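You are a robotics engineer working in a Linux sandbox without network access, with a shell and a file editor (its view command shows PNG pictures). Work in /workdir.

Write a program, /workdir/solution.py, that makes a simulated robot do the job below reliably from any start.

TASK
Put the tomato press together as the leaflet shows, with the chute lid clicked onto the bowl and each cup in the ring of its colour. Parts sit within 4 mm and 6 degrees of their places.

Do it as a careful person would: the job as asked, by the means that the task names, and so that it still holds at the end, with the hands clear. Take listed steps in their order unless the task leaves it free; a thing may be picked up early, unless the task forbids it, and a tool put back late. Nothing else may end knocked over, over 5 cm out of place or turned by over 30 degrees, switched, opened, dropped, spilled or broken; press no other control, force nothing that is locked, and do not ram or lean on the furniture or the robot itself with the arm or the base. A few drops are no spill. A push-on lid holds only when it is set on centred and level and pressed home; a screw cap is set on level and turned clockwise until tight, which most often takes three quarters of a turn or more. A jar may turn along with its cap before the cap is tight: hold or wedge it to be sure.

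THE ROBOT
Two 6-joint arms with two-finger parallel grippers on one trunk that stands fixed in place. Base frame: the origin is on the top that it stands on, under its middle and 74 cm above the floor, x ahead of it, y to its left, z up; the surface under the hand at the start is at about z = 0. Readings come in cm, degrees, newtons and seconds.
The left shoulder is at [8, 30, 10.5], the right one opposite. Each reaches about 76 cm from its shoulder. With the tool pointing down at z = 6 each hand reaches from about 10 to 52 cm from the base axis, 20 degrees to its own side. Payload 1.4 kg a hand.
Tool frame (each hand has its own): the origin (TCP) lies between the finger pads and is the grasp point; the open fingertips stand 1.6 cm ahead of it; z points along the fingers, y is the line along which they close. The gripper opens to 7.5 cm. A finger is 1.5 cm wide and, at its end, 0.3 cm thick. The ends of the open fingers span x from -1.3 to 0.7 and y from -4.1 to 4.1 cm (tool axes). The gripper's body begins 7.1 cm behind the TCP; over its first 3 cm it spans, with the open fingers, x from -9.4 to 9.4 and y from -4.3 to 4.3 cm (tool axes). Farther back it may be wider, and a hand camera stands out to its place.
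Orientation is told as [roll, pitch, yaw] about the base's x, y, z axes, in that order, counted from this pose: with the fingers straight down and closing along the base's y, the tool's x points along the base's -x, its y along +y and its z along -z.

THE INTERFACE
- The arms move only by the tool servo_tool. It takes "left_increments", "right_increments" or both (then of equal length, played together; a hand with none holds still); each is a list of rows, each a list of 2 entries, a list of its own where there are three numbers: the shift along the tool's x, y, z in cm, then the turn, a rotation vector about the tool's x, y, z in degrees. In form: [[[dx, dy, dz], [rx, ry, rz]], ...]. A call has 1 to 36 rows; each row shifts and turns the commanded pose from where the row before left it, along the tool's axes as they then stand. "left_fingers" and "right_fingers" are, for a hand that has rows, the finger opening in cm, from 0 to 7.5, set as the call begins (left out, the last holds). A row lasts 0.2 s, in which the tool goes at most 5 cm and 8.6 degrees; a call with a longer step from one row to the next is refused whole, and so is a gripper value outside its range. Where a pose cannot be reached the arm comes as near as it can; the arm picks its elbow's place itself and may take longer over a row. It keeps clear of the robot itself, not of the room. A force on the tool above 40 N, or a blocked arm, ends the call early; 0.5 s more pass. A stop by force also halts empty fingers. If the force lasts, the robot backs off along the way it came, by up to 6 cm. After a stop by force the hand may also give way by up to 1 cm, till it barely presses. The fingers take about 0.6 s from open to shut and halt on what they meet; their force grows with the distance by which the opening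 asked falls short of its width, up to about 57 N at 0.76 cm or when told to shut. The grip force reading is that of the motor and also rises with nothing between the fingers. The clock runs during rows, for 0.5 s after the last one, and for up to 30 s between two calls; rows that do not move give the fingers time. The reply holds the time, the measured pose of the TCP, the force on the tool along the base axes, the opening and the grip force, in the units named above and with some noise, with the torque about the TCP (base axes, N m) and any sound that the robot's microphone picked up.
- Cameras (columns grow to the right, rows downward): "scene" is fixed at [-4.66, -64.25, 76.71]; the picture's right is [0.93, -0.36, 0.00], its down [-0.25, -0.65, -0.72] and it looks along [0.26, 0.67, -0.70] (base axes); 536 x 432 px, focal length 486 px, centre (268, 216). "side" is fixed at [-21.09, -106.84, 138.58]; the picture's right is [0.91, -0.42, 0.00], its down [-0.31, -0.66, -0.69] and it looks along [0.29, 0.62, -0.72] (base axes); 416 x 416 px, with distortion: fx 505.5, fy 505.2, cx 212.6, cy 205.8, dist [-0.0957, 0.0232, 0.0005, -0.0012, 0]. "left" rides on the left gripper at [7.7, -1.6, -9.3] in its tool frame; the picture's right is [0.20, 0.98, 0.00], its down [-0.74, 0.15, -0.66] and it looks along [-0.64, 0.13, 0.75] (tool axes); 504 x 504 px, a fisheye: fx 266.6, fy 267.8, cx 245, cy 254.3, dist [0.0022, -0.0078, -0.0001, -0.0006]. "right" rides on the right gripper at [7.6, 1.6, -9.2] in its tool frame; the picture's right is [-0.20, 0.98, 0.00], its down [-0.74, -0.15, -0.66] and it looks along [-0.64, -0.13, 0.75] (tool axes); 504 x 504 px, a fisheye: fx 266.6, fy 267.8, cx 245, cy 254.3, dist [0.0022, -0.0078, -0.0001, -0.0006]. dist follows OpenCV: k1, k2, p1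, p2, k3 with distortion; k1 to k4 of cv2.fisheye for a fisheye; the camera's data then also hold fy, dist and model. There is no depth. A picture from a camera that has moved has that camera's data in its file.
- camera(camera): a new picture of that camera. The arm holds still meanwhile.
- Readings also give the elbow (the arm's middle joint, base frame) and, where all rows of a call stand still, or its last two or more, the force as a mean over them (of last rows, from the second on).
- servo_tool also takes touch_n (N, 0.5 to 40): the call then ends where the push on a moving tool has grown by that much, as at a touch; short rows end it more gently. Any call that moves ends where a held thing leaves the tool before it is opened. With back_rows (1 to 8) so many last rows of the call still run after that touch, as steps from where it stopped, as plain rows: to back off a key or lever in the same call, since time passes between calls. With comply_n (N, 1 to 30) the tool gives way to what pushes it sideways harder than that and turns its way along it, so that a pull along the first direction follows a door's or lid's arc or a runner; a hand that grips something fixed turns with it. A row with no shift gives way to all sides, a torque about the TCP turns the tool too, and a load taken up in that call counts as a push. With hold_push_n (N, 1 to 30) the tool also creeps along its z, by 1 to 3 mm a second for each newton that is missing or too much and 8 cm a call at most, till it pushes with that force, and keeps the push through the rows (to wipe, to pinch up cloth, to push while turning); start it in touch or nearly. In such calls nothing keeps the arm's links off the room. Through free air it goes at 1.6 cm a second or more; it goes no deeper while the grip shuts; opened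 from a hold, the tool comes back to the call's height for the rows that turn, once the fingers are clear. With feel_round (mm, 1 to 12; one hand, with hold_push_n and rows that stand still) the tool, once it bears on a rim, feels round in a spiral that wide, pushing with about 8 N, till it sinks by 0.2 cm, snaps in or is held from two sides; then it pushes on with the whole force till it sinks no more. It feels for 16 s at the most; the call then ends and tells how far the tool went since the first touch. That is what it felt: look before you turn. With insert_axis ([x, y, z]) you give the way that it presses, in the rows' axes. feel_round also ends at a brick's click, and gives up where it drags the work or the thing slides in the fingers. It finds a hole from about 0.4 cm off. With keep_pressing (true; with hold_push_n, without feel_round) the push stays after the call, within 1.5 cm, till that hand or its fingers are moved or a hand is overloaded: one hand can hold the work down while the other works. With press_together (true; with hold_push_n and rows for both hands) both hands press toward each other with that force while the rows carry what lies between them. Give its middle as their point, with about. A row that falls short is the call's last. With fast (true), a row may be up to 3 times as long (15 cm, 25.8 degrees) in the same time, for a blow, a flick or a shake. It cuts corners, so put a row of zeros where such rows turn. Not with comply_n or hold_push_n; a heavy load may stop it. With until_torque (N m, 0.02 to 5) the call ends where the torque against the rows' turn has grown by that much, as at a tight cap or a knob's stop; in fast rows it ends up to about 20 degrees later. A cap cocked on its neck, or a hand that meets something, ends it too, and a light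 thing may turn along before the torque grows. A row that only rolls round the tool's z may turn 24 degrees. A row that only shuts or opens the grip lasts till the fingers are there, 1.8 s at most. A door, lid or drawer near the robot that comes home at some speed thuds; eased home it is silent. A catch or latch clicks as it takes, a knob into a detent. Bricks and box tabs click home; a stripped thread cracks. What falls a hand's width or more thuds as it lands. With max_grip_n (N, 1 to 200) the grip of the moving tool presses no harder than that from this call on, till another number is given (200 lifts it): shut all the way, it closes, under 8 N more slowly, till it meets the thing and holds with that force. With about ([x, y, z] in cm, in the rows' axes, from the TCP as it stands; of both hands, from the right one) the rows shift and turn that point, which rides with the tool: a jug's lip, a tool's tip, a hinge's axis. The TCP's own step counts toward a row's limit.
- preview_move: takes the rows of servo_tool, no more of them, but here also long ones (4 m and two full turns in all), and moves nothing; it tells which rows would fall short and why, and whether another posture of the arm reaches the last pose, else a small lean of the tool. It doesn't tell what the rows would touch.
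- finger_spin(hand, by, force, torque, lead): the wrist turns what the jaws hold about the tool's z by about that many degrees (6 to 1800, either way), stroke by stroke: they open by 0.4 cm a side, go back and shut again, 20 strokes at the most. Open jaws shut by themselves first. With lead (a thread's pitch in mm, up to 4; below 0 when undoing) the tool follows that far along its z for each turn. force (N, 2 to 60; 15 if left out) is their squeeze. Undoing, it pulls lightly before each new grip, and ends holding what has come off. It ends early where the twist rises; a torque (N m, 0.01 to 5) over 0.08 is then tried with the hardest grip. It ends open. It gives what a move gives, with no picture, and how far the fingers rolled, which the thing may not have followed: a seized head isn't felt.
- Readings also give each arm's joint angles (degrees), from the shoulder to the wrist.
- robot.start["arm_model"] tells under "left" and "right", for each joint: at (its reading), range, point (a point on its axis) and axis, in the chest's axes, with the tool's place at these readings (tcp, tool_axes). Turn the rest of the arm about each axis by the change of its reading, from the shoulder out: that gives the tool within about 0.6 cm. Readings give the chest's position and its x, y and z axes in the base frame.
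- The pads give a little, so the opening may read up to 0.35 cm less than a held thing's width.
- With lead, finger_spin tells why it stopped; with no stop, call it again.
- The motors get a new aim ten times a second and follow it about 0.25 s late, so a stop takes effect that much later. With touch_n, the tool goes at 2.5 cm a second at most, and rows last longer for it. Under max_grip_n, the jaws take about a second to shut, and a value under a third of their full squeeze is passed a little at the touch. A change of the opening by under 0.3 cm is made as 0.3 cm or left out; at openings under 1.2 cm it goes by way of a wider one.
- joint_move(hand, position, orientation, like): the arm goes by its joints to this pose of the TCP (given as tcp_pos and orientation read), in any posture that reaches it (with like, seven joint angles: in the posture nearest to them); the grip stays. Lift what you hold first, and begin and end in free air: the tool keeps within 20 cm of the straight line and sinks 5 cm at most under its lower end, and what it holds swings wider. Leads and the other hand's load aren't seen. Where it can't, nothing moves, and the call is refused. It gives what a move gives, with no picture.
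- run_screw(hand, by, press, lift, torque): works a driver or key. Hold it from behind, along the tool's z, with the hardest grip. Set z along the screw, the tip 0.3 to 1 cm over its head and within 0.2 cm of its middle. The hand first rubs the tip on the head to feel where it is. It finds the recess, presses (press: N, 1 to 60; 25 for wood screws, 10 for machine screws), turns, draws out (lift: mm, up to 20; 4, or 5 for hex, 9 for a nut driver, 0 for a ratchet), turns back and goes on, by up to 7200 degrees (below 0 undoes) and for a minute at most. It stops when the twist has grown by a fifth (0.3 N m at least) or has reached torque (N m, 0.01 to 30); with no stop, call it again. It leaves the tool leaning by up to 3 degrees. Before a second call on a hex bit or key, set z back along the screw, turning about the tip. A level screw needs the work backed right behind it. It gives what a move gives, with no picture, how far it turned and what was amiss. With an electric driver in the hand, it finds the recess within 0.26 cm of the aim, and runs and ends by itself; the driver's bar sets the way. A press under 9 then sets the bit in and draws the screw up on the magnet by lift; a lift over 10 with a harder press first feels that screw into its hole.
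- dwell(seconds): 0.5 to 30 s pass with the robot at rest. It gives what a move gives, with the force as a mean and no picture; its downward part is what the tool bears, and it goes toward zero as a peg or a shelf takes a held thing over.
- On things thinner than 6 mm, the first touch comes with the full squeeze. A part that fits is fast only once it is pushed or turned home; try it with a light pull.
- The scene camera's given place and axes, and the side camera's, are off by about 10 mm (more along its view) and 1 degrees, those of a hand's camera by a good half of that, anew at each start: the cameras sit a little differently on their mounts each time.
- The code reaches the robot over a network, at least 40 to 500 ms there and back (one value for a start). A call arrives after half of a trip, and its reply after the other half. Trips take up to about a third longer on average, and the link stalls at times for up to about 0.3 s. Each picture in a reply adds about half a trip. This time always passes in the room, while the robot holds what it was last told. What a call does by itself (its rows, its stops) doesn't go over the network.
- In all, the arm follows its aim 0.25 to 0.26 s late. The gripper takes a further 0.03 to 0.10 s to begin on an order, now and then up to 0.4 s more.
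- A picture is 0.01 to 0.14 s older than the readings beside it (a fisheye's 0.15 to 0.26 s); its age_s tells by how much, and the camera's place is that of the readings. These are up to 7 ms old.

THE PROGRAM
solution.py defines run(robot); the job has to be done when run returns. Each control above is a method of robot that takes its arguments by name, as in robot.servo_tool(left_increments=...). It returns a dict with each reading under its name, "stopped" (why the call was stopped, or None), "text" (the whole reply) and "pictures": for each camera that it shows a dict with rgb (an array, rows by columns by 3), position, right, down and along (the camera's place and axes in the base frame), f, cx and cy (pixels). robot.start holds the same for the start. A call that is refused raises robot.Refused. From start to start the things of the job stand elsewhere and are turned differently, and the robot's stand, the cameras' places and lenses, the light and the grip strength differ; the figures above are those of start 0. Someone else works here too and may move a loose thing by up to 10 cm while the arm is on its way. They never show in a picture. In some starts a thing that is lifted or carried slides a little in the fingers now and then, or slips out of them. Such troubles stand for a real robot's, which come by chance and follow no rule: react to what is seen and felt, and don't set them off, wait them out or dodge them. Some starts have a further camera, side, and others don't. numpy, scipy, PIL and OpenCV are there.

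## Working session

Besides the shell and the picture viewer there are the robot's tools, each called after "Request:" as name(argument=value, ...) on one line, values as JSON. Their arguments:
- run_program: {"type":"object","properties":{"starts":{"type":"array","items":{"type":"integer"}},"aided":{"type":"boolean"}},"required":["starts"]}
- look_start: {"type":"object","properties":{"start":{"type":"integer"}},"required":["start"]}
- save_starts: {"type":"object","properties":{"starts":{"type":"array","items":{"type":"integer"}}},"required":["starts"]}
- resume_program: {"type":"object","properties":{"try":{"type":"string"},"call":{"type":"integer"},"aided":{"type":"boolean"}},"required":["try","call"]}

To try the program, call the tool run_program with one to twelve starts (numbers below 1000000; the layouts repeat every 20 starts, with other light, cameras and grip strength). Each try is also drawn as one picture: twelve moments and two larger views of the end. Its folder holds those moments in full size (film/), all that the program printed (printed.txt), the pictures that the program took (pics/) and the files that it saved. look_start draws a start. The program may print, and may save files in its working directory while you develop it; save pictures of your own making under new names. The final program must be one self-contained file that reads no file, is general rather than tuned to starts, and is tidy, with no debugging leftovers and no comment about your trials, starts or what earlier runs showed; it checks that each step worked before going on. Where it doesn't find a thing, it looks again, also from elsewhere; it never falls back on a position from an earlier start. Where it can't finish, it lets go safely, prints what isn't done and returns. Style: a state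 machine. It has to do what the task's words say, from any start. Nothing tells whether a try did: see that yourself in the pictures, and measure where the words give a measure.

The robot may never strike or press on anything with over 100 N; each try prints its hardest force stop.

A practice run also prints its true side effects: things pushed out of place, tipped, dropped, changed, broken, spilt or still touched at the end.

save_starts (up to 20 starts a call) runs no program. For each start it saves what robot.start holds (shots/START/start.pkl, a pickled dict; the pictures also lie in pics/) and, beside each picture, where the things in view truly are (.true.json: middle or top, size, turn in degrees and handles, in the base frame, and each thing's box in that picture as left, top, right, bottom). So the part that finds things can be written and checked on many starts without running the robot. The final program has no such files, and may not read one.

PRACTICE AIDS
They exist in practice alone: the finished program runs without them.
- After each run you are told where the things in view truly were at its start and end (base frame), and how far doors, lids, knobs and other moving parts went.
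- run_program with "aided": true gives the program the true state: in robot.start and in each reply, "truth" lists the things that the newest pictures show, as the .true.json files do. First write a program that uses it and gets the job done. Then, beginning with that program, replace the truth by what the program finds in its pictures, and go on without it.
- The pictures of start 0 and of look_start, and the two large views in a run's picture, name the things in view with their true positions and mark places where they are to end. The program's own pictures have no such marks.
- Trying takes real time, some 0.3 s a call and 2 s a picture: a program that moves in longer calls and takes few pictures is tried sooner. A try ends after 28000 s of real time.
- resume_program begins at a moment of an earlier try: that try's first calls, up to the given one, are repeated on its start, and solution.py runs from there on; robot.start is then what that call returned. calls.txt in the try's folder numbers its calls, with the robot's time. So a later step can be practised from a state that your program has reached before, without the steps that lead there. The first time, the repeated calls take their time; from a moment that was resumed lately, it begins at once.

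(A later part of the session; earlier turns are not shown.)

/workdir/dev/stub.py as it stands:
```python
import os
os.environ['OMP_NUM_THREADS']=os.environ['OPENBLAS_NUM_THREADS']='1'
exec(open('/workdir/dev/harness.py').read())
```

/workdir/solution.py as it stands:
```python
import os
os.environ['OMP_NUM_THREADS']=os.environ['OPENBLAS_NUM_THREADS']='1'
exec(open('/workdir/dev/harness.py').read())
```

```bash
cd /workdir && tail -n +121 runs/026_start3/log.txt | cut -c1-220; cat src/i_plan.py
```

```text
check #187 seal 287s
  look48#188 l True seal 0.86/64 d0.06 a0.7; green cup 0.84/48 d0.15 a0.2; red cup 0.86/62 d0.09 a0.4; base 0.76/184 d0.13 a0.1; bowl 0.74/274 d0.05 a0.2; cage 0.77/250 d0.03 a0.0
     off seat 0.02 0.03 -0.04 tilt 0.6 yaw 119.8
     truth 0.02 0.11 11.10 [10.5, 11.7] tilt 0 yaw 65.0 | est 0.03 0.04 10.96 yaw 120
choose #188 cage 289s
end 289s {'servo_tool': 216, 'nservo_tool': 46, 'rows': 476, 'camera': 31, 'ncamera': 18} cpu 43
# ---------------------------------------------------------------- grips and ways

TURNS = np.arange(0, 360, 10)
DROPS = np.array([0, 0.3, 0.5, 0.7, 0.9, 1.1])
UNEASY = np.array([110, np.inf, np.inf, np.inf, 70, 130])
STAND_OFF, HOVER, FAR, LEAST_ROOM = 3.5, 2.0, 4.0, 0.15


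@dataclasses.dataclass
class Hold:
    """A way to hold a part."""

    lip: tuple          # radius and height of the edge that the fingers pass; at radius 0 they take it across
    depth: float        # how far they pass it
    width: float        # of what they hold
    gape: float         # how much wider than that they are opened
    tilts: tuple        # of the tool from the upright
    lean: float = 0     # of the wall that they hold
    shut: float = 0     # the opening asked for to hold it
    slant: bool = False  # the fingers come and go along their own length, and not along the wall
    upturned: bool = False  # they come from the part's foot

    def stance(self, part):
        """The pose for which the part is gripped: its own, but a soft ring that leans is taken as if it lay level."""
        middle = shift(*part.middle)
        M = part.world @ middle
        if not self.shut or abs(M[2, 2]) < 0.5:
            return part.world
        return pose(turn_onto(M[:3, 2], UP * np.sign(M[2, 2])) @ M[:3, :3], M[:3, 3]) @ inv(middle)

    def grip(self, turn, side, tilt):
        """The tool's pose in the part's axes, and the way in which it comes off the part."""
        wall = rot_z(turn) @ rot_x(-side * self.lean)
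        R = wall @ rot_y(-tilt) @ TOOL_DOWN
        tips = rot_z(turn) @ [0, side * self.lip[0], self.lip[1]]
        beyond = self.depth / 2 * math.tan(math.radians(tilt - 20)) if tilt < 55 else 1.2
        tips += wall @ [max(beyond, -1.2), 0, -self.depth]
        away = -R[:, 2] / max(math.cos(math.radians(tilt)), 0.7) if self.slant else wall[:, 2]
        axes = pose(rot_x(180), (0, 0, self.lip[1])) if self.upturned else np.eye(4)
        return axes @ pose(R, tips - R @ [-0.13, 0, 1.6]), axes[:3, :3] @ away

    def for_setting_aside(self):
        """The same hold at all the tilts that may help to set a part down elsewhere, or to stand it up."""
        tilts = range(-15, 46, 15) if self.shut or self.lip[0] else range(-45, 121, 15)
        return dataclasses.replace(self, tilts=tilts, slant=not self.shut)


@dataclasses.dataclass(eq=False)
class Step:
    """A step of the leaflet."""

    part: str
    host: str           # what it sits on
    seat: np.ndarray    # its pose in the host's axes
    entry: float        # the height over the seat at which the narrow fit begins
    weight: float
    holds: list
    spares: tuple = ()  # further holds, good only for setting it aside
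    period: int = 10    # it fits its seat at every so many degrees of turn
    play: float = 0     # how far it can turn either way in that fit
    clicks: bool = False
    aside: bool = False  # it is only set down on the table, to be taken anew
    offered: bool = False  # it isn't even set down, but held out to the other hand

    def set_aside(self, base, place, period=10):
        """The step that sets the same part down at a pose on the table."""
        holds = [hold.for_setting_aside() for hold in self.holds] + list(self.spares)
        return Step(self.part, "base", inv(base.world) @ place, 0.5, self.weight, holds, period=period, aside=True)

    def offer(self, base, place):
        """The step that takes the same part as it lies on its head, and holds it out at a pose in the air."""
        step = self.set_aside(base, place)
        holds = [dataclasses.replace(hold, upturned=True) for hold in step.holds]
        return dataclasses.replace(step, holds=holds, offered=True)


def edgewise(radius, height):
    """The hold on a wide rim for which the tool lies nearly in the rim's plane."""
    return Hold((radius, height), 0.6, 0.7, 2.4, (55, 65, 72), slant=True)


def leaflet_steps(red_side):
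    """The steps in their order; red_side is the side of the base (1 or -1) on which the red ring lies."""
    tilts = (10, 20, 30, 40, 50)
    cups = [Step(name, "base", shift(side * RING[0], RING[1], 0.45), 0.85, 0.5,
                 [Hold((3.26, 7.0), 1.6, 0.35, 2.0, (0, 10, 20, 30, 40), lean=3)],
                 spares=[Hold((0, 7.0), 3.0, 6.5, 1.0, range(45, 121, 15), slant=True)])
            for name, side in (("red cup", red_side), ("green cup", -red_side))]
    return cups + [
        Step("bowl", "base", shift(0, 0, 9.9), 1.8, 1.6, [Hold((5.33, 6.2), 2.0, 0.4, 2.0, tilts)],
             spares=[edgewise(5.33, 6.2)], period=360, play=1.8),
        Step("seal", "base", shift(0, 0, 10.4), 1.3, 0.1,
             [Hold((0, 1.15), 0.87, 4.44, 1.1, (11, 14, 18, 22), shut=4.0)],
             spares=[Hold((1.83, 1.15), 0.75, 0.7, 1.2, range(-15, 46, 15))]),
        Step("cage", "bowl", shift(0, 0, 0.5), 5.7, 0.6, [Hold((4.78, 6.38), 1.0, 0.4, 1.8, tilts)],
             spares=[edgewise(4.78, 6.38)], period=60),
        Step("sieve", "bowl", shift(0, 0, 0.5), 1.2, 0.9, [Hold((4.22, 7.6), 1.2, 0.45, 1.8, tilts)],
             spares=[edgewise(4.22, 7.6)]),
        Step("auger", "base", shift(0, 0, 11.75), 2.6, 0.9, [Hold((0, 7.4), 1.9, 1.52, 2.0, tilts)],
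             spares=[Hold((0, 4.6), 2.4, 5.6, 1.8, range(60, 136, 15), slant=True)], period=60, play=10),
        Step("lid", "bowl", shift(0, 0, 5.4), 0.9, 1.0, [Hold((0, 8.5), 2.8, 4.86, 2.2, tilts + (60,))], clicks=True),
        Step("funnel", "lid", shift(0, 0, 7.2), 1.3, 0.5,
             [Hold((5.18, 3.6), 1.8, 0.25, 1.7, (-20, 0, 20, 40), lean=48)]),
        Step("pusher", "lid", shift(0, 0, 4.25), 4.6, 1.0, [Hold((0, 7.9), 2.2, 2.56, 2.0, (30, 40, 50, 60))],
             spares=[Hold((0, 4.3), 1.9, 3.84, 2.0, range(60, 136, 15), slant=True)])]


def tucked(swing):
    """A posture that is high and near the shoulder, with the camera on the table."""
    return np.array([swing, -27, 100, 85, 90, 0], float)


def facing(arm, thing):
    """Tucked postures: the first is swung toward a thing, the others ever farther outward."""
    swing = np.clip(-arm.side * heading((thing.world - arm.root)[:2, 3]), -80, 60)
    return [tucked(outward) for outward in np.arange(swing, -81, -12)]


def raised(M, by):
    return shift(0, 0, by) @ M


class Room:
    """What an arm has to keep clear of, with the other arm as it stands or else parked in a given posture."""

    def __init__(self, scene, arm, other, parked=None):
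        self.scene, self.arm = scene, arm
        meeting, other_posture = (scene.carries(other), other.q) if parked is None else (False, parked)
        self.solids = [(MAST, np.eye(4))] + [([s for s in t.solids if s.drawn or t.name not in TRAYS], t.world)
                                             for t in scene.known() if t.holder is not arm
                                             and (meeting or t.holder is not other)]
        self.load = [np.pad(apply(t.pose, t.points[::len(t.points) // 150 + 1]), ((0, 0), (0, 1)))
                     for t in scene.known() if t.holder is arm]
        feet = [apply(t.world, t.points)[:, 2].min() for t in scene.known() if t.small]
        self.floor = min(feet + [0.3]) - LEAST_ROOM
        berth, sparse = (0.7, 1) if meeting else (4, 7)
        hand = placed(other.true_tool(other_posture), gripper_balls(other.side, other.width))
        self.other = np.r_[self.links(other, other_posture), hand[hand[:, 3] > 0], hand[::sparse]] + [0, 0, 0, berth]

    @staticmethod
    def links(arm, q):
        frames = link_frames(arm.side, q)
        return np.concatenate([placed(frames[k], balls) for k, balls in LINK_BALLS.items()], -2)

    def gaps(self, q, width, loaded=True):
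        """For each posture, the room left to the table, to the other arm, to each thing and to itself, up to FAR."""
        hand = np.vstack([gripper_balls(self.arm.side, width), *(self.load if loaded else [])])
        links, hand, bulky = self.links(self.arm, q), placed(self.arm.true_tool(q), hand), hand[:, 3] > 0
        body, upper_arm = hand[:, bulky, None], links[:, None, :len(LINK_BALLS[1])]
        to_itself = (norm((body - upper_arm)[..., :3], axis=-1) - (body + upper_arm)[..., 3]).min((1, 2)) + 0.3
        balls = np.concatenate([hand, links], 1)
        centres, radii = balls[..., :3].reshape(-1, 3), balls[..., 3].ravel()
        near = norm(centres - self.other[:, :3].mean(0), axis=1) < 40
        to_arm = np.full(len(centres), np.inf)
        to_arm[near] = (cdist(centres[near], self.other[:, :3]) - self.other[:, 3]).min(1)
        to_things = [distance_to(solids, M, centres, FAR + radii) for solids, M in self.solids]
        gaps = [centres[:, 2] - self.floor, to_arm] + to_things
        gaps = (np.array(gaps) - radii).reshape(len(gaps), len(q), -1).min(2)
        return np.minimum(np.c_[gaps.T, to_itself], FAR)

    def strain(self, tools, width, least=LEAST_ROOM):
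        """For rows of tool poses, the cost of each pose: it grows near the joints' limits and near things.

        It is infinite for the whole row where one of its poses is out of reach."""
        q = self.arm.posture_for(tools)
        reached = norm((self.arm.true_tool(q) - tools)[..., :3, 3], axis=-1) < 0.1
        slack = np.where(reached, leeway(q), -1)
        cost = 4 * np.exp(-np.maximum(slack, 0) / 5) + (((q - [0, 0, 0, 0, 90, 0]) / UNEASY) ** 2).sum(-1)
        fine = slack.min(1) > 1
        cost[~fine] = np.inf
        if fine.any():
            gaps = self.gaps(q[fine].reshape(-1, 6), width, loaded=False).reshape(fine.sum(), q.shape[1], -1)
            cost[fine] += np.where(gaps.min(2) > least, 5 * np.exp(-gaps / 0.7).sum(2), np.inf)
        return cost

    def detours(self, q, backs=(0, 7)):
        """Postures over this one, and between it and the tucked one."""
        tool, out = forward(self.arm.side, q), [tucked(q[0]), (q + tucked(q[0])) / 2]
        across = rot_z(-self.arm.side * q[0])[:, 1]
        for rise, back in itertools.product((2.5, 5, 8, 12, 17), backs):
            for pitch in (0, 10, 20, 30, 40):
                place = tool[:3, 3] + rise * UP - back * np.cross(across, UP)
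                higher = pose(rot(-pitch * across) @ tool[:3, :3], place)
                if leeway(inverse(self.arm.side, higher)) > 1:
                    out.append(inverse(self.arm.side, higher))
                    break
        return out

    def route(self, goal, width, margin):
        """The postures that lead the arm clear of everything to goal, or None."""
        side, nodes = self.arm.side, [self.arm.q] + self.detours(self.arm.q)
        first = len(nodes)
        nodes += self.detours(goal) + [goal]
        ends = np.array([nodes[0], goal])
        end_gaps, end_places = self.gaps(ends, width), forward(side, ends)[:, :3, 3]

        @functools.cache
        def length(i, j):
            return way_length(side, nodes[i], nodes[j])

        @functools.cache
        def clear(i, j):
            q = np.linspace(nodes[i], nodes[j], int(length(i, j) / 1.5) + 2)
            away = cdist(forward(side, q)[:, :3, 3], end_places)[..., None]
            needed = np.minimum(end_gaps - 0.3 * np.abs(end_gaps) - 0.15 + 0.06 * margin * away, margin).min(1)
            return all((self.gaps(q[some], width) > needed[some]).all() for some in (np.s_[1::4], np.s_[:]))

        last = len(nodes) - 1
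        ways = [(0, last)] + [(0, k, last) for k in range(1, last)]
        ways += [(0, i, j, last) for i in range(1, first) for j in range(first, last)]
        for way in sorted(ways, key=lambda w: sum(length(*leg) + 4 for leg in zip(w, w[1:]))):
            if all(clear(*leg) for leg in sorted(zip(way, way[1:]), key=lambda leg: length(*leg))):
                return [nodes[k] for k in way[1:]]
        return None


@dataclasses.dataclass
class Plan:
    arm: Arm
    hold: Hold
    grip: np.ndarray    # the tool's pose in the part's axes
    away: np.ndarray    # the way off the part, in its axes
    turn: float         # of the part on its seat
    drop: float         # the height over the seat at which it is let go
    cost: float

    def before(self, part, distance):
        """The tool's pose when its fingers are that far off the part."""
        return self.hold.stance(part) @ shift(*self.away * (self.hold.depth + distance)) @ self.grip

    def on(self, part):
        """The tool's pose when it holds the part."""
        return self.hold.stance(part) @ self.grip


def seat_of(scene, step):
    return scene.things[step.host].world @ step.seat


def hover_height(scene, step):
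    """How high over its seat a part is clear of all that stands round the seat."""
    part, seat = scene.things[step.part], seat_of(scene, step)[:3, 3]
    points = np.concatenate([apply(t.world, t.points) for t in scene.known() if t is not part])
    under = norm((points - seat)[:, :2], axis=1) < part.foot + 0.3
    return max(points[under, 2].max(initial=0) - seat[2] + 0.3, step.entry) + HOVER


def put_costs(room, step, hold, grips, least=LEAST_ROOM):
    """For tool poses in the seat's axes: what it costs to set the part down so, and from what height it drops.

    One that is held out is best held aslant, which leaves the other hand an easy way to it."""
    heights = np.r_[DROPS, np.linspace(DROPS[-1], hover_height(room.scene, step), 4)[1:]]
    lifts = np.array([shift(0, 0, h) for h in heights])
    strain = room.strain(lifts @ seat_of(room.scene, step) @ grips[:, None], hold.width + 0.6, least)
    costs = np.maximum.accumulate(strain[:, ::-1], axis=1)[:, ::-1][:, :len(DROPS)] + 2.5 * DROPS
    return costs.min(1) + 4 * step.offered * grips[:, 1, 1] ** 6, DROPS[costs.argmin(1)]


def best_plan(room, later_room, step, shunned, near):
    """The grip with which this arm can best take the part where it stands, and set it on its seat.

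    Grips like the shunned ones cost more, and so do those far from the tool's pose near."""
    part, best = room.scene.things[step.part], None
    fits = (TURNS - TURNS[:, None]) % step.period == 0
    for hold in step.holds:
        for tilt, side in itertools.product(hold.tilts, (-1, 1) if hold.lip[0] else (1,)):
            grips, aways = (np.array(v) for v in zip(*(hold.grip(turn, side, tilt) for turn in TURNS)))
            backs = np.array([[shift(*away * d) for d in (0, hold.depth, hold.depth + STAND_OFF)] for away in aways])
            tools = hold.stance(part) @ backs @ grips[:, None]
            take = room.strain(tools, hold.width + hold.gape).max(1) + abs(tilt - 25) / 40
            askew = np.abs(tools[:, 0, :3, 1] @ part.world[:3, 2]) * bool(hold.shut)
            take += np.where(askew < 0.25, 8 * askew, np.inf)
            for earlier in shunned:
                take += 3 * np.exp(-norm((grips - earlier)[:, :3, :3], axis=(1, 2)) / 0.5)
            if near is not None:
                take += np.minimum(norm((tools[:, -1] - near) * [4, 4, 4, 0.5], axis=(1, 2)), 2.5)
            if take.min() >= (best.cost if best else np.inf):
                continue
            put, drops = put_costs(later_room, step, hold, grips)
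            costs = np.where(fits, take[:, None] + put, np.inf)
            i, j = np.unravel_index(costs.argmin(), costs.shape)
            if costs[i, j] < (best.cost if best else np.inf):
                best = Plan(room.arm, hold, grips[i], aways[i], TURNS[j] - TURNS[i], drops[j], costs[i, j])
    return best


def plan_as_held(room, step, plan):
    """The plan again, for the way in which the part truly sits in the fingers; None if it can't be set down so."""
    turns = (plan.turn + TURNS)[TURNS % step.period == 0]
    grips = spin(2, turns) @ inv(room.scene.things[step.part].pose)
    put, drops = put_costs(room, step, plan.hold, grips, least=-0.1)
    put += np.minimum(np.abs(wrap(turns - plan.turn)) / 20, 1.5)
    k = put.argmin()
    return dataclasses.replace(plan, turn=turns[k], drop=drops[k]) if np.isfinite(put[k]) else None


def free_places(scene, part, count):
    """Level, roomy places among the things, and at a handy distance from a shoulder, for a part to stand on."""
    things = [t for t in scene.known() if t is not part]
    bounds = ConvexHull(np.concatenate([apply(t.world, t.points)[:, :2] for t in things])).equations
    places = TABLE[::37]
    places = places[(places @ bounds[:, :2].T + bounds[:, 2]).max(1) < -part.foot]
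    places = np.c_[places, np.zeros(len(places))]
    for tray in (t for t in things if t.name in TRAYS):
        places[np.abs(apply(inv(tray.world), places))[:, :2].max(1) < tray.foot, 2] = part.stands_at
    R = rot_z(heading(scene.base.world[:, 0]))
    outline = part.points[::len(part.points) // 80 + 1] @ R.T
    points = (places[:, None] + outline).reshape(-1, 3)
    rooms = [distance_to([s for s in t.solids if s.drawn], t.world, points, 3).reshape(len(places), -1).min(1)
             + 1.5 * (t.name in TRAYS) for t in things]
    rooms = np.min(rooms, axis=0)
    to_shoulders = cdist(places[:, :2], [(6, 30), (6, -30)])
    worth = rooms - np.abs(to_shoulders - 36).min(1) / 6 - np.maximum(to_shoulders.max(1) - 55, 0) / 15
    chosen = []
    for k in np.argsort(-worth):
        if rooms[k] > 2 and len(chosen) < count and all(norm(places[k] - p) > 8 for p in chosen):
            chosen.append(places[k])
    return [pose(R, p) for p in chosen]
```

```bash
cd /workdir && cat src/g_scene.py src/h_arm.py; cat dev/drop2.py
```

```text
# ---------------------------------------------------------------- finding and following the things

#        name: shape, order, colour (mean and spread of brightness, red over green, yellow over blue)
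LOOKS = {
    "green cup": (cup_shape, 0, ((3.8, -0.6, 0.28), (0.5, 0.2, 0.12))),
    "red cup": (cup_shape, 0, ((3.7, 1.2, 0.72), (0.6, 0.35, 0.25))),
    "base": (base_shape, 1, ((4.75, 0.03, 0.13), (0.4, 0.04, 0.04))),
    "bowl": (bowl_shape, 1, ((4.4, -0.07, -0.035), (0.3, 0.04, 0.04))),
    "funnel": (funnel_shape, 0, ((4.1, 0.95, 0.57), (0.4, 0.27, 0.18))),
    "lid": (lid_shape, 0, ((4.7, -0.045, -0.025), (0.3, 0.04, 0.04))),
    "sieve": (sieve_shape, 0, ((4.25, -0.04, 0.01), (0.45, 0.06, 0.05))),
    "cage": (cage_shape, 6, ((4.75, 0.03, 0.13), (0.35, 0.05, 0.04))),
    "pusher": (pusher_shape, 0, ((3.5, -0.03, -0.01), (0.3, 0.07, 0.05))),
    "auger": (auger_shape, 2, ((3.85, 0.31, 0.45), (0.35, 0.08, 0.16))),
    "seal": (seal_shape, 0, ((3.8, -0.47, -0.67), (0.65, 0.16, 0.2))),
    "green tray": (tray_shape, 2, ((4.4, -0.18, 0.045), (0.3, 0.04, 0.04))),
    "white tray": (tray_shape, 2, ((4.9, 0.04, 0.06), (0.35, 0.04, 0.04))),
}
TRAYS = ("green tray", "white tray")
TABLE = np.stack(np.meshgrid(np.arange(-4, 60, 0.6), np.arange(-85, 85, 0.6)), -1).reshape(-1, 2)
MAST = [Lathe([(0, 0), (5.2, 0), (5.2, 5), (0, 5)], drawn=False),
        Lathe([(0, 0), (3, 0), (3, 90), (0, 90)], pose(rot_y(-12), (0, 0, 4)), drawn=False)]
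STANDING = sigmas(0.7, 0.7, 0.2, 0.15, 0.15, 5)
FALLEN = sigmas(0.7, 0.7, 0.6, 7, 7, 7)
NUDGED = sigmas(1.2, 1.2, 0.05, 0.1, 0.1, 8)
SLID = sigmas(0.5, 0.5, 0.6, 7, 7, 7)
GOOD_FIT, FAIR_FIT, NO_FIT, LEAST_EDGES, GOOD_COLOUR = 0.6, 0.5, 0.3, 14, 0.55


def visible(view, points, blockers):
    """Those of the points, in the camera's axes, that the picture shows."""
    points = points[view.usable[view.index(view.project(points))] > 0]
    for solids, at in blockers:
        points = points[first_hit(solids, at, np.zeros(3), points) > 1]
    return points


def colour_share(view, thing, M, blockers):
    """How well the colour goes with the thing where it would show at pose M, and what share of it would."""
    step = len(thing.points) // 200 + 1
    points, normals = apply(M, thing.points[::step]), thing.normals[::step] @ M[:3, :3].T
    points = (points + 0.05 * normals)[(unit(-points) * normals).sum(1) > 0.2]
    points = points[first_hit(thing.shape, M, np.zeros(3), points) > 1]
    shown = visible(view, points, blockers)
    likeness = view.likeness(thing.colour)[view.index(view.project(shown))]
    return likeness.sum() / max(len(shown), 1), len(shown) / max(len(points), 1)


def tumbled(view, camera, thing):
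    """Poses, each with its spread, in which a flat ring may lie at the largest patches of its colour."""
    mask = view.likeness(thing.colour) > 0.4
    patches = cv2.connectedComponents(cv2.dilate(mask.astype(np.uint8), np.ones((9, 9))))[1] * mask
    sizes = np.bincount(patches[mask], minlength=1)
    for label in np.argsort(-sizes)[:min((sizes > 80).sum(), 2)]:
        rays = view.rays(cv2.convexHull(np.argwhere(patches == label)[:, ::-1])[:, 0]) @ camera[:3, :3].T
        apart = cdist(rays, rays)
        ray = unit(rays[list(np.unravel_index(apart.argmax(), apart.shape))].sum(0))
        far = min(2 * thing.radius / apart.max(), (camera[2, 3] - thing.middle[2]) / max(-ray[2], 0.01))
        spread = sigmas(0.3, 0.3, 0.3, 11, 11, 11) + np.pad(np.outer(ray, ray) * (0.06 * far) ** 2, (0, 3))
        for tilt in range(0, 181, 30):
            for bearing in np.linspace(0, 360, int(10 * math.sin(math.radians(tilt))) + 1, endpoint=False):
                R = rot_z(bearing) @ rot_y(tilt)
                yield pose(R, camera[:3, 3] + far * ray - R @ thing.middle), thing.about_middle(spread, R)


class Hunt:
    """A search of the whole table, in one picture, for a thing that stands upright on it."""

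    def __init__(self, view, camera, thing, blockers):
        self.view, self.thing, self.eye, self.to_camera = view, thing, camera[:3, 3], inv(camera)
        self.rng, self.outlines = np.random.default_rng(0), {}
        self.free = view.usable.copy()
        for solid in blockers[0][0]:
            corners = view.project(apply(blockers[0][1], solid.points))
            cv2.fillConvexPoly(self.free, cv2.convexHull(corners.astype(np.int32)), 0)
        self.likeness = view.likeness(thing.colour) * self.free

    def bearing(self, places):
        return np.degrees(np.arctan2(self.eye[1] - places[:, 1], self.eye[0] - places[:, 0]))

    def pixels(self, places, points):
        """Where these points of the thing would show, for each of its places (x, y, turn)."""
        M = spin(2, places[:, 2])
        M[:, :2, 3], M[:, 2, 3] = places[:, :2], self.thing.stands_at
        M = (self.to_camera @ M).astype(np.float32)
        return self.view.project(points.astype(np.float32) @ M[:, :3, :3].swapaxes(1, 2) + M[:, None, :3, 3])

    def colour(self, places, count):
        points = self.thing.points[np.linspace(0, len(self.thing.points) - 1, count).astype(int)]
        at = self.view.index(self.pixels(places, points))
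        return self.likeness[at].sum(1) / np.maximum(self.free[at].sum(1), 0.5 * count)

    def outline(self, far, bearing):
        """Edge points, and points just beyond them, as they show from that far and that side."""
        if (far, bearing) not in self.outlines:
            eye = rot_z(bearing) @ [far, 0, self.eye[2]]
            p, t, n, there, _ = all_edges(self.thing.shape, eye)
            k = np.flatnonzero(there)
            k = k[::len(k) // 250 + 1]
            k = k[first_hit(self.thing.shape, np.eye(4), eye, p[k] + 0.04 * n[k] - eye) > 1]
            k = k[np.linspace(0, len(k) - 1, 70).astype(int)]
            self.outlines[far, bearing] = np.stack([p[k], p[k] + 0.05 * t[k]])
        return self.outlines[far, bearing]

    def edges(self, places, level):
        far = 8 * np.rint(norm(places[:, :2] - self.eye[:2], axis=1) / 8) + 0.1
        bearing = 30 * np.rint((self.bearing(places) - places[:, 2]) % (360 / (self.thing.order or 360)) / 30)
        keys, which = np.unique(np.c_[far, bearing], axis=0, return_inverse=True)
        value = np.zeros(len(places))
        for k, key in enumerate(keys):
            at, beyond = (self.pixels(places[which == k], p) for p in self.outline(*key))
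            index = self.view.index(at)
            seen = self.view.edge_maps()[level][(bin_of((beyond - at)[..., ::-1] * [-1, 1]), *index)]
            value[which == k] = (seen * self.free[index]).sum(1) / np.maximum(self.free[index].sum(1), 45)
        return value * BLURS[level]

    def turned(self, places):
        """The places with their turns brought into one period; a round thing faces the eye."""
        order, bearing = self.thing.order, self.bearing(places)
        places[:, 2] = bearing - ((bearing - places[:, 2]) % (360 / order) if order else 0)
        return places

    def best_places(self, allowed, count):
        places = self.turned(np.c_[allowed, self.rng.uniform(0, 360, len(allowed))])
        places = np.repeat(places[self.colour(places, 12) > 0.25], 8 if self.thing.order == 1 else 1, 0)
        places[:, 2] = self.rng.uniform(0, 360, len(places))
        places = self.turned(places[self.rng.permutation(len(places))[:4000]])
        lever = np.array([1, 1, math.radians(self.thing.radius) if self.thing.order else 0])
        for level, step in ((0, 0.1 * self.thing.radius), (0, 0.05 * self.thing.radius), (1, 0.2), (1, 0)):
            if not len(places):
                return []
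            value = self.edges(places, level) + 0.5 * self.colour(places, 40)
            order, kept = np.argsort(-value)[:500], []
            while len(order) and len(kept) < (24 if step > 0.2 else 8 if step else count):
                kept.append(places[order[0]])
                order = order[norm((places[order] - kept[-1]) * lever, axis=1) > max(2 * step, 1.0)]
            places = np.array(kept)
            if step:
                more = np.repeat(places, 50, 0) + self.rng.normal(size=(50 * len(kept), 3)) * step / (lever + 1e-9)
                places = self.turned(np.r_[places, more])
        return [pose(rot_z(a), (x, y, self.thing.stands_at)) for x, y, a in places]


class Scene:
    """All that the hands' cameras have told of the things."""

    def __init__(self, belief):
        self.belief = belief
        self.things = {name: Thing(name, shape(), colour, order) for name, (shape, order, colour) in LOOKS.items()}
        self.base, self.red_side = self.things["base"], 0.0

    def known(self):
        return [thing for thing in self.things.values() if thing.pose is not None]

    def put(self, thing, holder, world, spread):
        """The thing now rides with this holder, at that pose within that covariance."""
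        thing.holder, thing.pose = holder, world if holder is None else inv(holder.world) @ world
        thing.solids, thing.astray = thing.shape, False
        self.belief.reset(thing, spread)

    def loose(self, thing):
        """Whether it stands free on the table or in a ring, so that someone may move it."""
        return thing.name not in TRAYS and (thing.holder is None or thing.holder is self.base and thing.pose[2, 3] < 2)

    def carries(self, arm):
        return any(thing.holder is arm for thing in self.known())

    def astray(self):
        return [thing for thing in self.things.values() if thing.astray and self.loose(thing)]

    def doubt(self, thing, spread):
        self.belief.fade(self.belief.rows[thing], 1.0, spread)

    def blockers(self, arm, thing):
        to_camera = inv(arm.camera)
        return [(finger_shape(round(arm.width, 1)), inv(arm.mount))] + [
            (other.solids, to_camera @ other.world) for other in self.known() if other is not thing]

    @staticmethod
    def sight(arm, world):
        """A pose in the camera's axes, and the terms of the error that the arm adds to it."""
        M = inv(arm.camera) @ world
        return M, [(member, -J) for member, J in arm.terms(world)] + arm.mount_terms(M)

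    def colour_shows(self, arm, view, thing, M):
        return colour_share(view, thing, M, self.blockers(arm, thing))[0] > GOOD_COLOUR

    def fit_fingers(self, arm, view):
        M = inv(arm.mount)
        terms = arm.mount_terms(M)
        fit = locate(view, finger_shape(round(arm.width, 2)), M, self.belief.spread(terms), tries=5)
        if fit.score > GOOD_FIT:
            self.belief.learn(terms, M, fit)

    def follow(self, arm, view, thing, unsure=False):
        """Fits a known thing to a picture: True if it is there, False if not, None if the picture can't tell.

        If unsure, the thing may have moved a little since it was last seen."""
        (M, terms), blockers = self.sight(arm, thing.world), self.blockers(arm, thing)
        terms += thing.terms(thing.world)
        spread = self.belief.spread(terms) + FIT_FLOOR
        turns = (-24, -16, -8, 8, 16, 24) if thing.features and spread[5, 5] > 7 ** 2 else ()
        fit = locate(view, thing.solids, M, spread, blockers, turns=turns)
        if unsure and fit.score < 0.7:
            doubt = SLID if thing.holder else thing.about_middle(NUDGED, thing.world[:3, :3])
            doubt = doubt + SLID * (thing.holder is None and tilt_of(thing.world) > 4)
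            moved = locate(view, thing.solids, M, spread + doubt, blockers, tries=5)
            if moved.score > max(fit.score + 0.08, FAIR_FIT) and moved.count > LEAST_EDGES:
                self.doubt(thing, doubt)
                fit = moved
        depth = np.r_[unit(inv(M)[:3, 3]), 0, 0, 0] * (0 if thing.solids is thing.shape else 0.3)
        return self.accept(arm, view, thing, fit, thing.floor + np.outer(depth, depth))

    def accept(self, arm, view, thing, fit, floor):
        """Takes a fit in if it is good enough; edges alone aren't, for a thing that is astray."""
        if fit.count < LEAST_EDGES:
            return None
        if fit.score < FAIR_FIT or thing.astray and not self.colour_shows(arm, view, thing, fit.pose):
            thing.astray |= fit.count > 2 * LEAST_EDGES and (fit.score < NO_FIT or thing is self.base)
            return False
        thing.astray = False
        M, terms = self.sight(arm, thing.world)
        self.belief.learn(terms + thing.terms(thing.world), M, fit, floor)
        if thing is self.base:
            self.read_rings(arm, view)
        else:
            self.find_turn(arm, view, thing)
        return True

    def guesses(self, arm, view, thing, within, fallen):
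        """Poses that a thing may have, each with its spread, its head start, and the turns to be tried as well."""
        if thing.flat and (fallen or thing.pose is not None):
            return [(world, spread, 0, ()) for world, spread in tumbled(view, arm.camera, thing)]
        places = self.open_places(thing, 0.5 if fallen else 0.8)
        if within < np.inf:
            places = places[norm(places - thing.world[:2, 3], axis=1) < within]
        standing = STANDING * (1 if thing.small else np.diag([1, 1, 0.01, 1, 1, 1]))
        upright = Hunt(view, arm.camera, thing, self.blockers(arm, thing)).best_places(places, 3)
        guesses = [(world, standing, 0.04, ()) for world in upright]
        if fallen and thing.small:
            guesses += [(world, thing.about_middle(FALLEN, world[:3, :3]), 0, ()) for world in upright]
            for tilt in thing.lying_tilts():
                rest = thing.resting(rot_y(tilt))
                lying = Thing(thing.name, transformed(thing.shape, rest), thing.colour, 1)
                turns = np.arange(0, 360 / thing.order, 15)[1:] if thing.features else ()
                for world in Hunt(view, arm.camera, lying, self.blockers(arm, thing)).best_places(places, 2):
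                    guesses.append((world @ rest, thing.about_middle(FALLEN, rest[:3, :3]), 0, turns))
        return guesses

    def find(self, arm, view, thing, within=np.inf, fallen=False):
        """Looks for a thing all over the table, or that near its last place; tells whether it was found.

        One that may have fallen is also sought aslant, and on its side."""
        best, stands = (0, None), (thing.pose, thing.holder)
        for world, spread, bonus, turns in self.guesses(arm, view, thing, within, fallen):
            thing.pose, thing.holder = world, None
            (M, terms), blockers = self.sight(arm, world), self.blockers(arm, thing)
            fit = locate(view, thing.shape, M, self.belief.spread(terms) + spread, blockers,
                         swarm=600 if bonus or thing.flat else 2500, turns=turns)
            colour, share = colour_share(view, thing, fit.pose, blockers)
            enough = (fit.score - NO_FIT) * fit.count > (9 if share > 0.6 or thing.flat and fallen else 55)
            if enough and fit.score > GOOD_FIT and colour > GOOD_COLOUR:
                best = max(best, (fit.score + 0.3 * colour + bonus, (fit, world, spread)), key=lambda pair: pair[0])
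        thing.pose, thing.holder = stands
        if best[1] is None:
            return False
        fit, world, spread = best[1]
        self.put(thing, None, world, spread)
        thing.turn_proof = 0
        return self.accept(arm, view, thing, fit, thing.floor + sigmas(0, 0, 0, 0, 0, 5))

    def open_places(self, thing, apart):
        """The places on the table that are apart from the other things by this share of both feet."""
        places = TABLE[norm(TABLE, axis=1) > 4 + thing.foot]
        for other in self.known():
            if other is not thing and other.holder is None and (other.name in TRAYS) == (thing.name in TRAYS):
                away = norm(places - apply(other.pose, other.middle)[:2], axis=1)
                places = places[away > apart * (thing.foot + other.foot)]
        return places

    def find_turn(self, arm, view, thing):
        """Tries every turn of a nearly round thing about its axis, unless an earlier picture has settled it."""
        if not thing.features or thing.turn_proof > 6 or thing.holder is not None:
            return
        M = inv(arm.camera) @ thing.world
        blockers = self.blockers(arm, thing) + [(thing.body, M)]
        turns, merits = np.arange(0, 360 / thing.order, 3), []
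        for turn in turns:
            o = Outline(view, thing.features, M @ pose(rot_z(turn)), blockers)
            merits.append((view.agreement(o.pixels, o.normals, 1.5) - 0.35) @ o.weight if len(o.ids) else 0)
        merits, best = np.array(merits), turns[np.argmax(merits)]
        proof = merits.max() - merits[np.abs(wrap((turns - best) * thing.order)) > 25].max()
        if proof > thing.turn_proof:
            thing.turn_proof = proof
            self.belief.turn(thing, wrap(best * thing.order) / thing.order, 3)

    def read_rings(self, arm, view):
        """Gathers on which side of the base the red ring lies: it is the redder one."""
        circle = Lathe.revolve([[3.7, 0.05]], np.linspace(0, 2 * np.pi, 40))
        for side in (-1, 1):
            points = apply(inv(arm.camera) @ self.base.world, circle + RING * [side, 1, 1])
            points = visible(view, points, self.blockers(arm, None))
            self.red_side += side * view.tints[view.index(view.project(points))][:, 1].sum()
# ---------------------------------------------------------------- moving an arm

ROWS_A_CALL = 36
WIDE_OPEN = 7.5
HELD_BACK = 4  # degrees that no joint falls short by in free air
STIFFNESS = np.array([140.0, 140, 140, 20, 20, 20])  # N cm a degree
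# Degrees by which each joint lags: always, by friction, by the hand's weight, by the friction under that weight.
LAG = np.array([[0, 0.36, 0, 0], [0, 0.1, -0.1, 0.85], [0, 0.3, -0.1, 0.5],
                [0.1, 0.66, -1.5, 0.75], [0, 0.58, -1.5, 0.75], [0, 0.52, 0, 0]])


class Stopped(Exception):
    """A move that should have gone through free air did not."""


def camera_pose(picture):
    u, _, vt = np.linalg.svd(np.array([picture[k] for k in ("right", "down", "along")]).T)
    return pose(u @ vt, picture["position"])


class Arm(ArmModel):
    """An arm whose soft joints are led by as much as their friction and their load hold them back."""

    def __init__(self, robot, name, belief):
        super().__init__(name, belief)
        self.robot = robot
        self.read(robot.start)
        self.aim = forward(self.side, self.q)
        self.drawn_mount = inv(self.aim) @ camera_pose(robot.start["pictures"][name])
        self.lag, self.lag_spread = LAG.copy(), np.tile(sigmas(0.4, 0.1, 0.2, 0.1), (6, 1, 1))
        self.weight, self.weight_at, self.heard = 0.0, np.zeros(3), ""

    def read(self, reply):
        roll, pitch, yaw = reply[self.name + "_orientation"]
        tool = pose(rot_z(yaw) @ rot_y(pitch) @ rot_x(roll) @ TOOL_DOWN, reply[self.name + "_tcp_pos"])
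        self.q, self.width = inverse(self.side, tool), reply[self.name + "_gripper_width"]

    def look(self):
        picture = self.robot.camera(camera=self.name)["pictures"][self.name]
        self.q = inverse(self.side, camera_pose(picture) @ inv(self.drawn_mount))
        self.loosen()
        return View(picture)

    def command(self, tools, fingers=None):
        """Sends the aim through these poses, a row or more for each; tells why it stopped, if it did."""
        rows = []
        for tool in tools:
            whole = gap(self.aim, tool)
            count = int(max(norm(whole[:3]) / 4.8, norm(whole[3:]) / 8.3)) + 1
            for left in range(count, 0, -1):
                step = gap(self.aim, blend(self.aim, tool, 1 / left)).round(6)
                rows.append([step[:3].tolist(), step[3:].tolist()])
                self.aim = nudge(self.aim, step)
        options = {} if fingers is None else {self.name + "_fingers": float(min(fingers, WIDE_OPEN))}
        for k in range(0, len(rows), ROWS_A_CALL):
            reply = self.robot.servo_tool(**{self.name + "_increments": rows[k:k + ROWS_A_CALL]}, **options)
            self.read(reply)
            self.heard += reply["text"].partition("heard:")[2].partition("\n")[0]
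            if reply["stopped"] or "out of reach" in reply["text"]:
                self.aim = forward(self.side, self.q)
                self.doubt_lag(0.5)
                return reply["stopped"] or "out of reach"
        return None

    def doubt_lag(self, by):
        self.lag_spread[:, 0, 0] += by ** 2

    def follow(self, postures, free=True, push=0.0, fingers=None):
        """Takes the joints through these readings, a row each, while it pushes down with that force.

        In free air it learns how they lag."""
        postures = np.array(postures)
        steps, senses = np.diff(np.vstack([self.q, postures]), axis=0), [np.zeros(6)]
        for step in steps:
            senses.append(np.clip(senses[-1] + step / 0.12, -1, 1))
        sense, pull = np.array(senses[1:]), weight_pull(self.side, postures) / 30
        causes = np.stack([np.ones_like(pull), sense, pull, sense * np.abs(pull)], -1)
        load = (push - self.weight) * weight_pull(self.side, postures, self.weight_at) / STIFFNESS
        aims = np.clip(postures + (causes * self.lag).sum(-1) + load, LOW - 1.5, HIGH + 1.5)
        stopped = self.command(forward(self.side, np.r_[aims, aims[-1:]]), fingers)
        if stopped:
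            raise Stopped(stopped)
        if free:
            self.doubt_lag(0.05 + 0.004 * np.abs(steps.sum(0)).max())
            self.learn_lag(causes[-1], postures[-1] - self.q, 0.2 + 0.08 * np.abs(steps).max())

    def learn_lag(self, causes, short, noise):
        for k in np.flatnonzero(np.abs(causes[:, 1]) == 1):
            h, P = causes[k], self.lag_spread[k]
            gain = P @ h / (h @ P @ h + noise ** 2)
            self.lag[k] += gain * np.clip(short[k], -1, 1)
            self.lag_spread[k] = P - np.outer(gain, h @ P)

    def travel(self, way, speed=3.0, fingers=None):
        """Goes by the joints through some postures, easing from one to the next."""
        postures, start = [], self.q
        for goal in way:
            s = np.linspace(0, 1, int(1.5 * way_length(self.side, start, goal) / speed) + 3)[1:, None]
            postures += list(start + (goal - start) * s * s * (3 - 2 * s))
            start = goal
        self.follow(postures, fingers=fingers)
        if np.abs(self.q - way[-1]).max() > 2.5:
            self.align_aim(way[-1])

    def align_aim(self, q):
        """Sets the aim anew, at a posture close by."""
        tool = forward(self.side, q)
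        angles = Rotation.from_matrix(tool[:3, :3] @ TOOL_DOWN).as_euler("xyz", degrees=True)
        try:
            self.read(self.robot.joint_move(hand=self.name, position=tool[:3, 3].tolist(),
                                            orientation=angles.tolist(), like=np.insert(q, 2, 0).tolist()))
        except self.robot.Refused as refusal:
            raise Stopped(str(refusal)) from refusal
        self.aim, self.lag[:, 0] = tool, LAG[:, 0]
        self.doubt_lag(0.2)

    def glide(self, *goals, speed=0.6, free=True, push=0.0):
        """Takes the tool along straight lines through poses that it is truly to have."""
        tools = [self.world]
        for goal in goals:
            start, way = tools[-1], gap(tools[-1], goal)
            count = int(max(norm(way[:3]), norm(way[3:]) / 3) / speed) + (2 if len(goals) == 1 else 1)
            tools += [blend(start, goal, k / count) for k in range(1, count + 1)]
        postures = self.posture_for(np.array(tools[1:]))
        self.follow(postures, free, push)
        if free and np.abs(self.q - postures[-1]).max() > HELD_BACK:
            raise Stopped("something is in its way")

    def settle(self, goal, point, within, tries=8):
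        """Glides to a pose, and again until a point that rides with the tool is about that close to its place."""
        for k in range(tries):
            off = apply(self.world, point) - apply(goal, point)
            if norm(off * [1, 1, 0.3]) < within * 1.08 ** k and norm(gap(self.world, goal)[3:]) < 1.2:
                return
            self.glide(goal)

    def set_fingers(self, opening):
        if self.command([self.aim], opening):
            self.command([self.aim], opening)
        self.doubt_lag(0.2)


def way_length(side, a, b):
    """About how far the hand goes between two postures, with its turn counted in."""
    tools = forward(side, np.linspace(a, b, 4))
    return max(norm(np.diff(tools[:, :3, 3], axis=0), axis=1).sum(),
               norm(rotvec(inv(tools[0]) @ tools[-1])) / 1.7, np.abs(a - b).max() / 2)
# dev: lets the seal go somewhere in its carry, several times
RNG=np.random.default_rng(int(abs(time.time()*1000))%10**6)
_fol=Arm.follow
def follow(s,postures,*a,**k):
    if ST.get('drop') and ST['state']=='carry':
        h=ST.pop('drop'); P=np.array(postures); n=min(max(int(h*len(P)),2),len(P)-5)
        _fol(s,P[:n]); _fol(s,P[n:n+3],fingers=6.0); log('DROPPED at row',n,'of',len(P),f2(forward(s.side,P[n])[:3,3]))
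        return _fol(s,P[n+3:],fingers=4.0)
    return _fol(s,postures,*a,**k)
Arm.follow=follow
_grasp=Job.grasp; ST['left']=CFG.get('times',3)
def grasp(j):
    r=_grasp(j)
    if r.__name__=='carry' and j.step.part=='seal' and not j.step.aside and ST['left']:
        ST['drop']=RNG.uniform(*CFG.get('span',(.1,.6))); ST['left']-=1; j.setbacks=0
    return r
Job.grasp=grasp
```

```bash
cd /workdir && echo '{"extra":"/workdir/dev/drop2.py","until":"cage","times":3}' > dev/cfg.json && cp dev/stub.py solution.py
```

```text
(no output)
```

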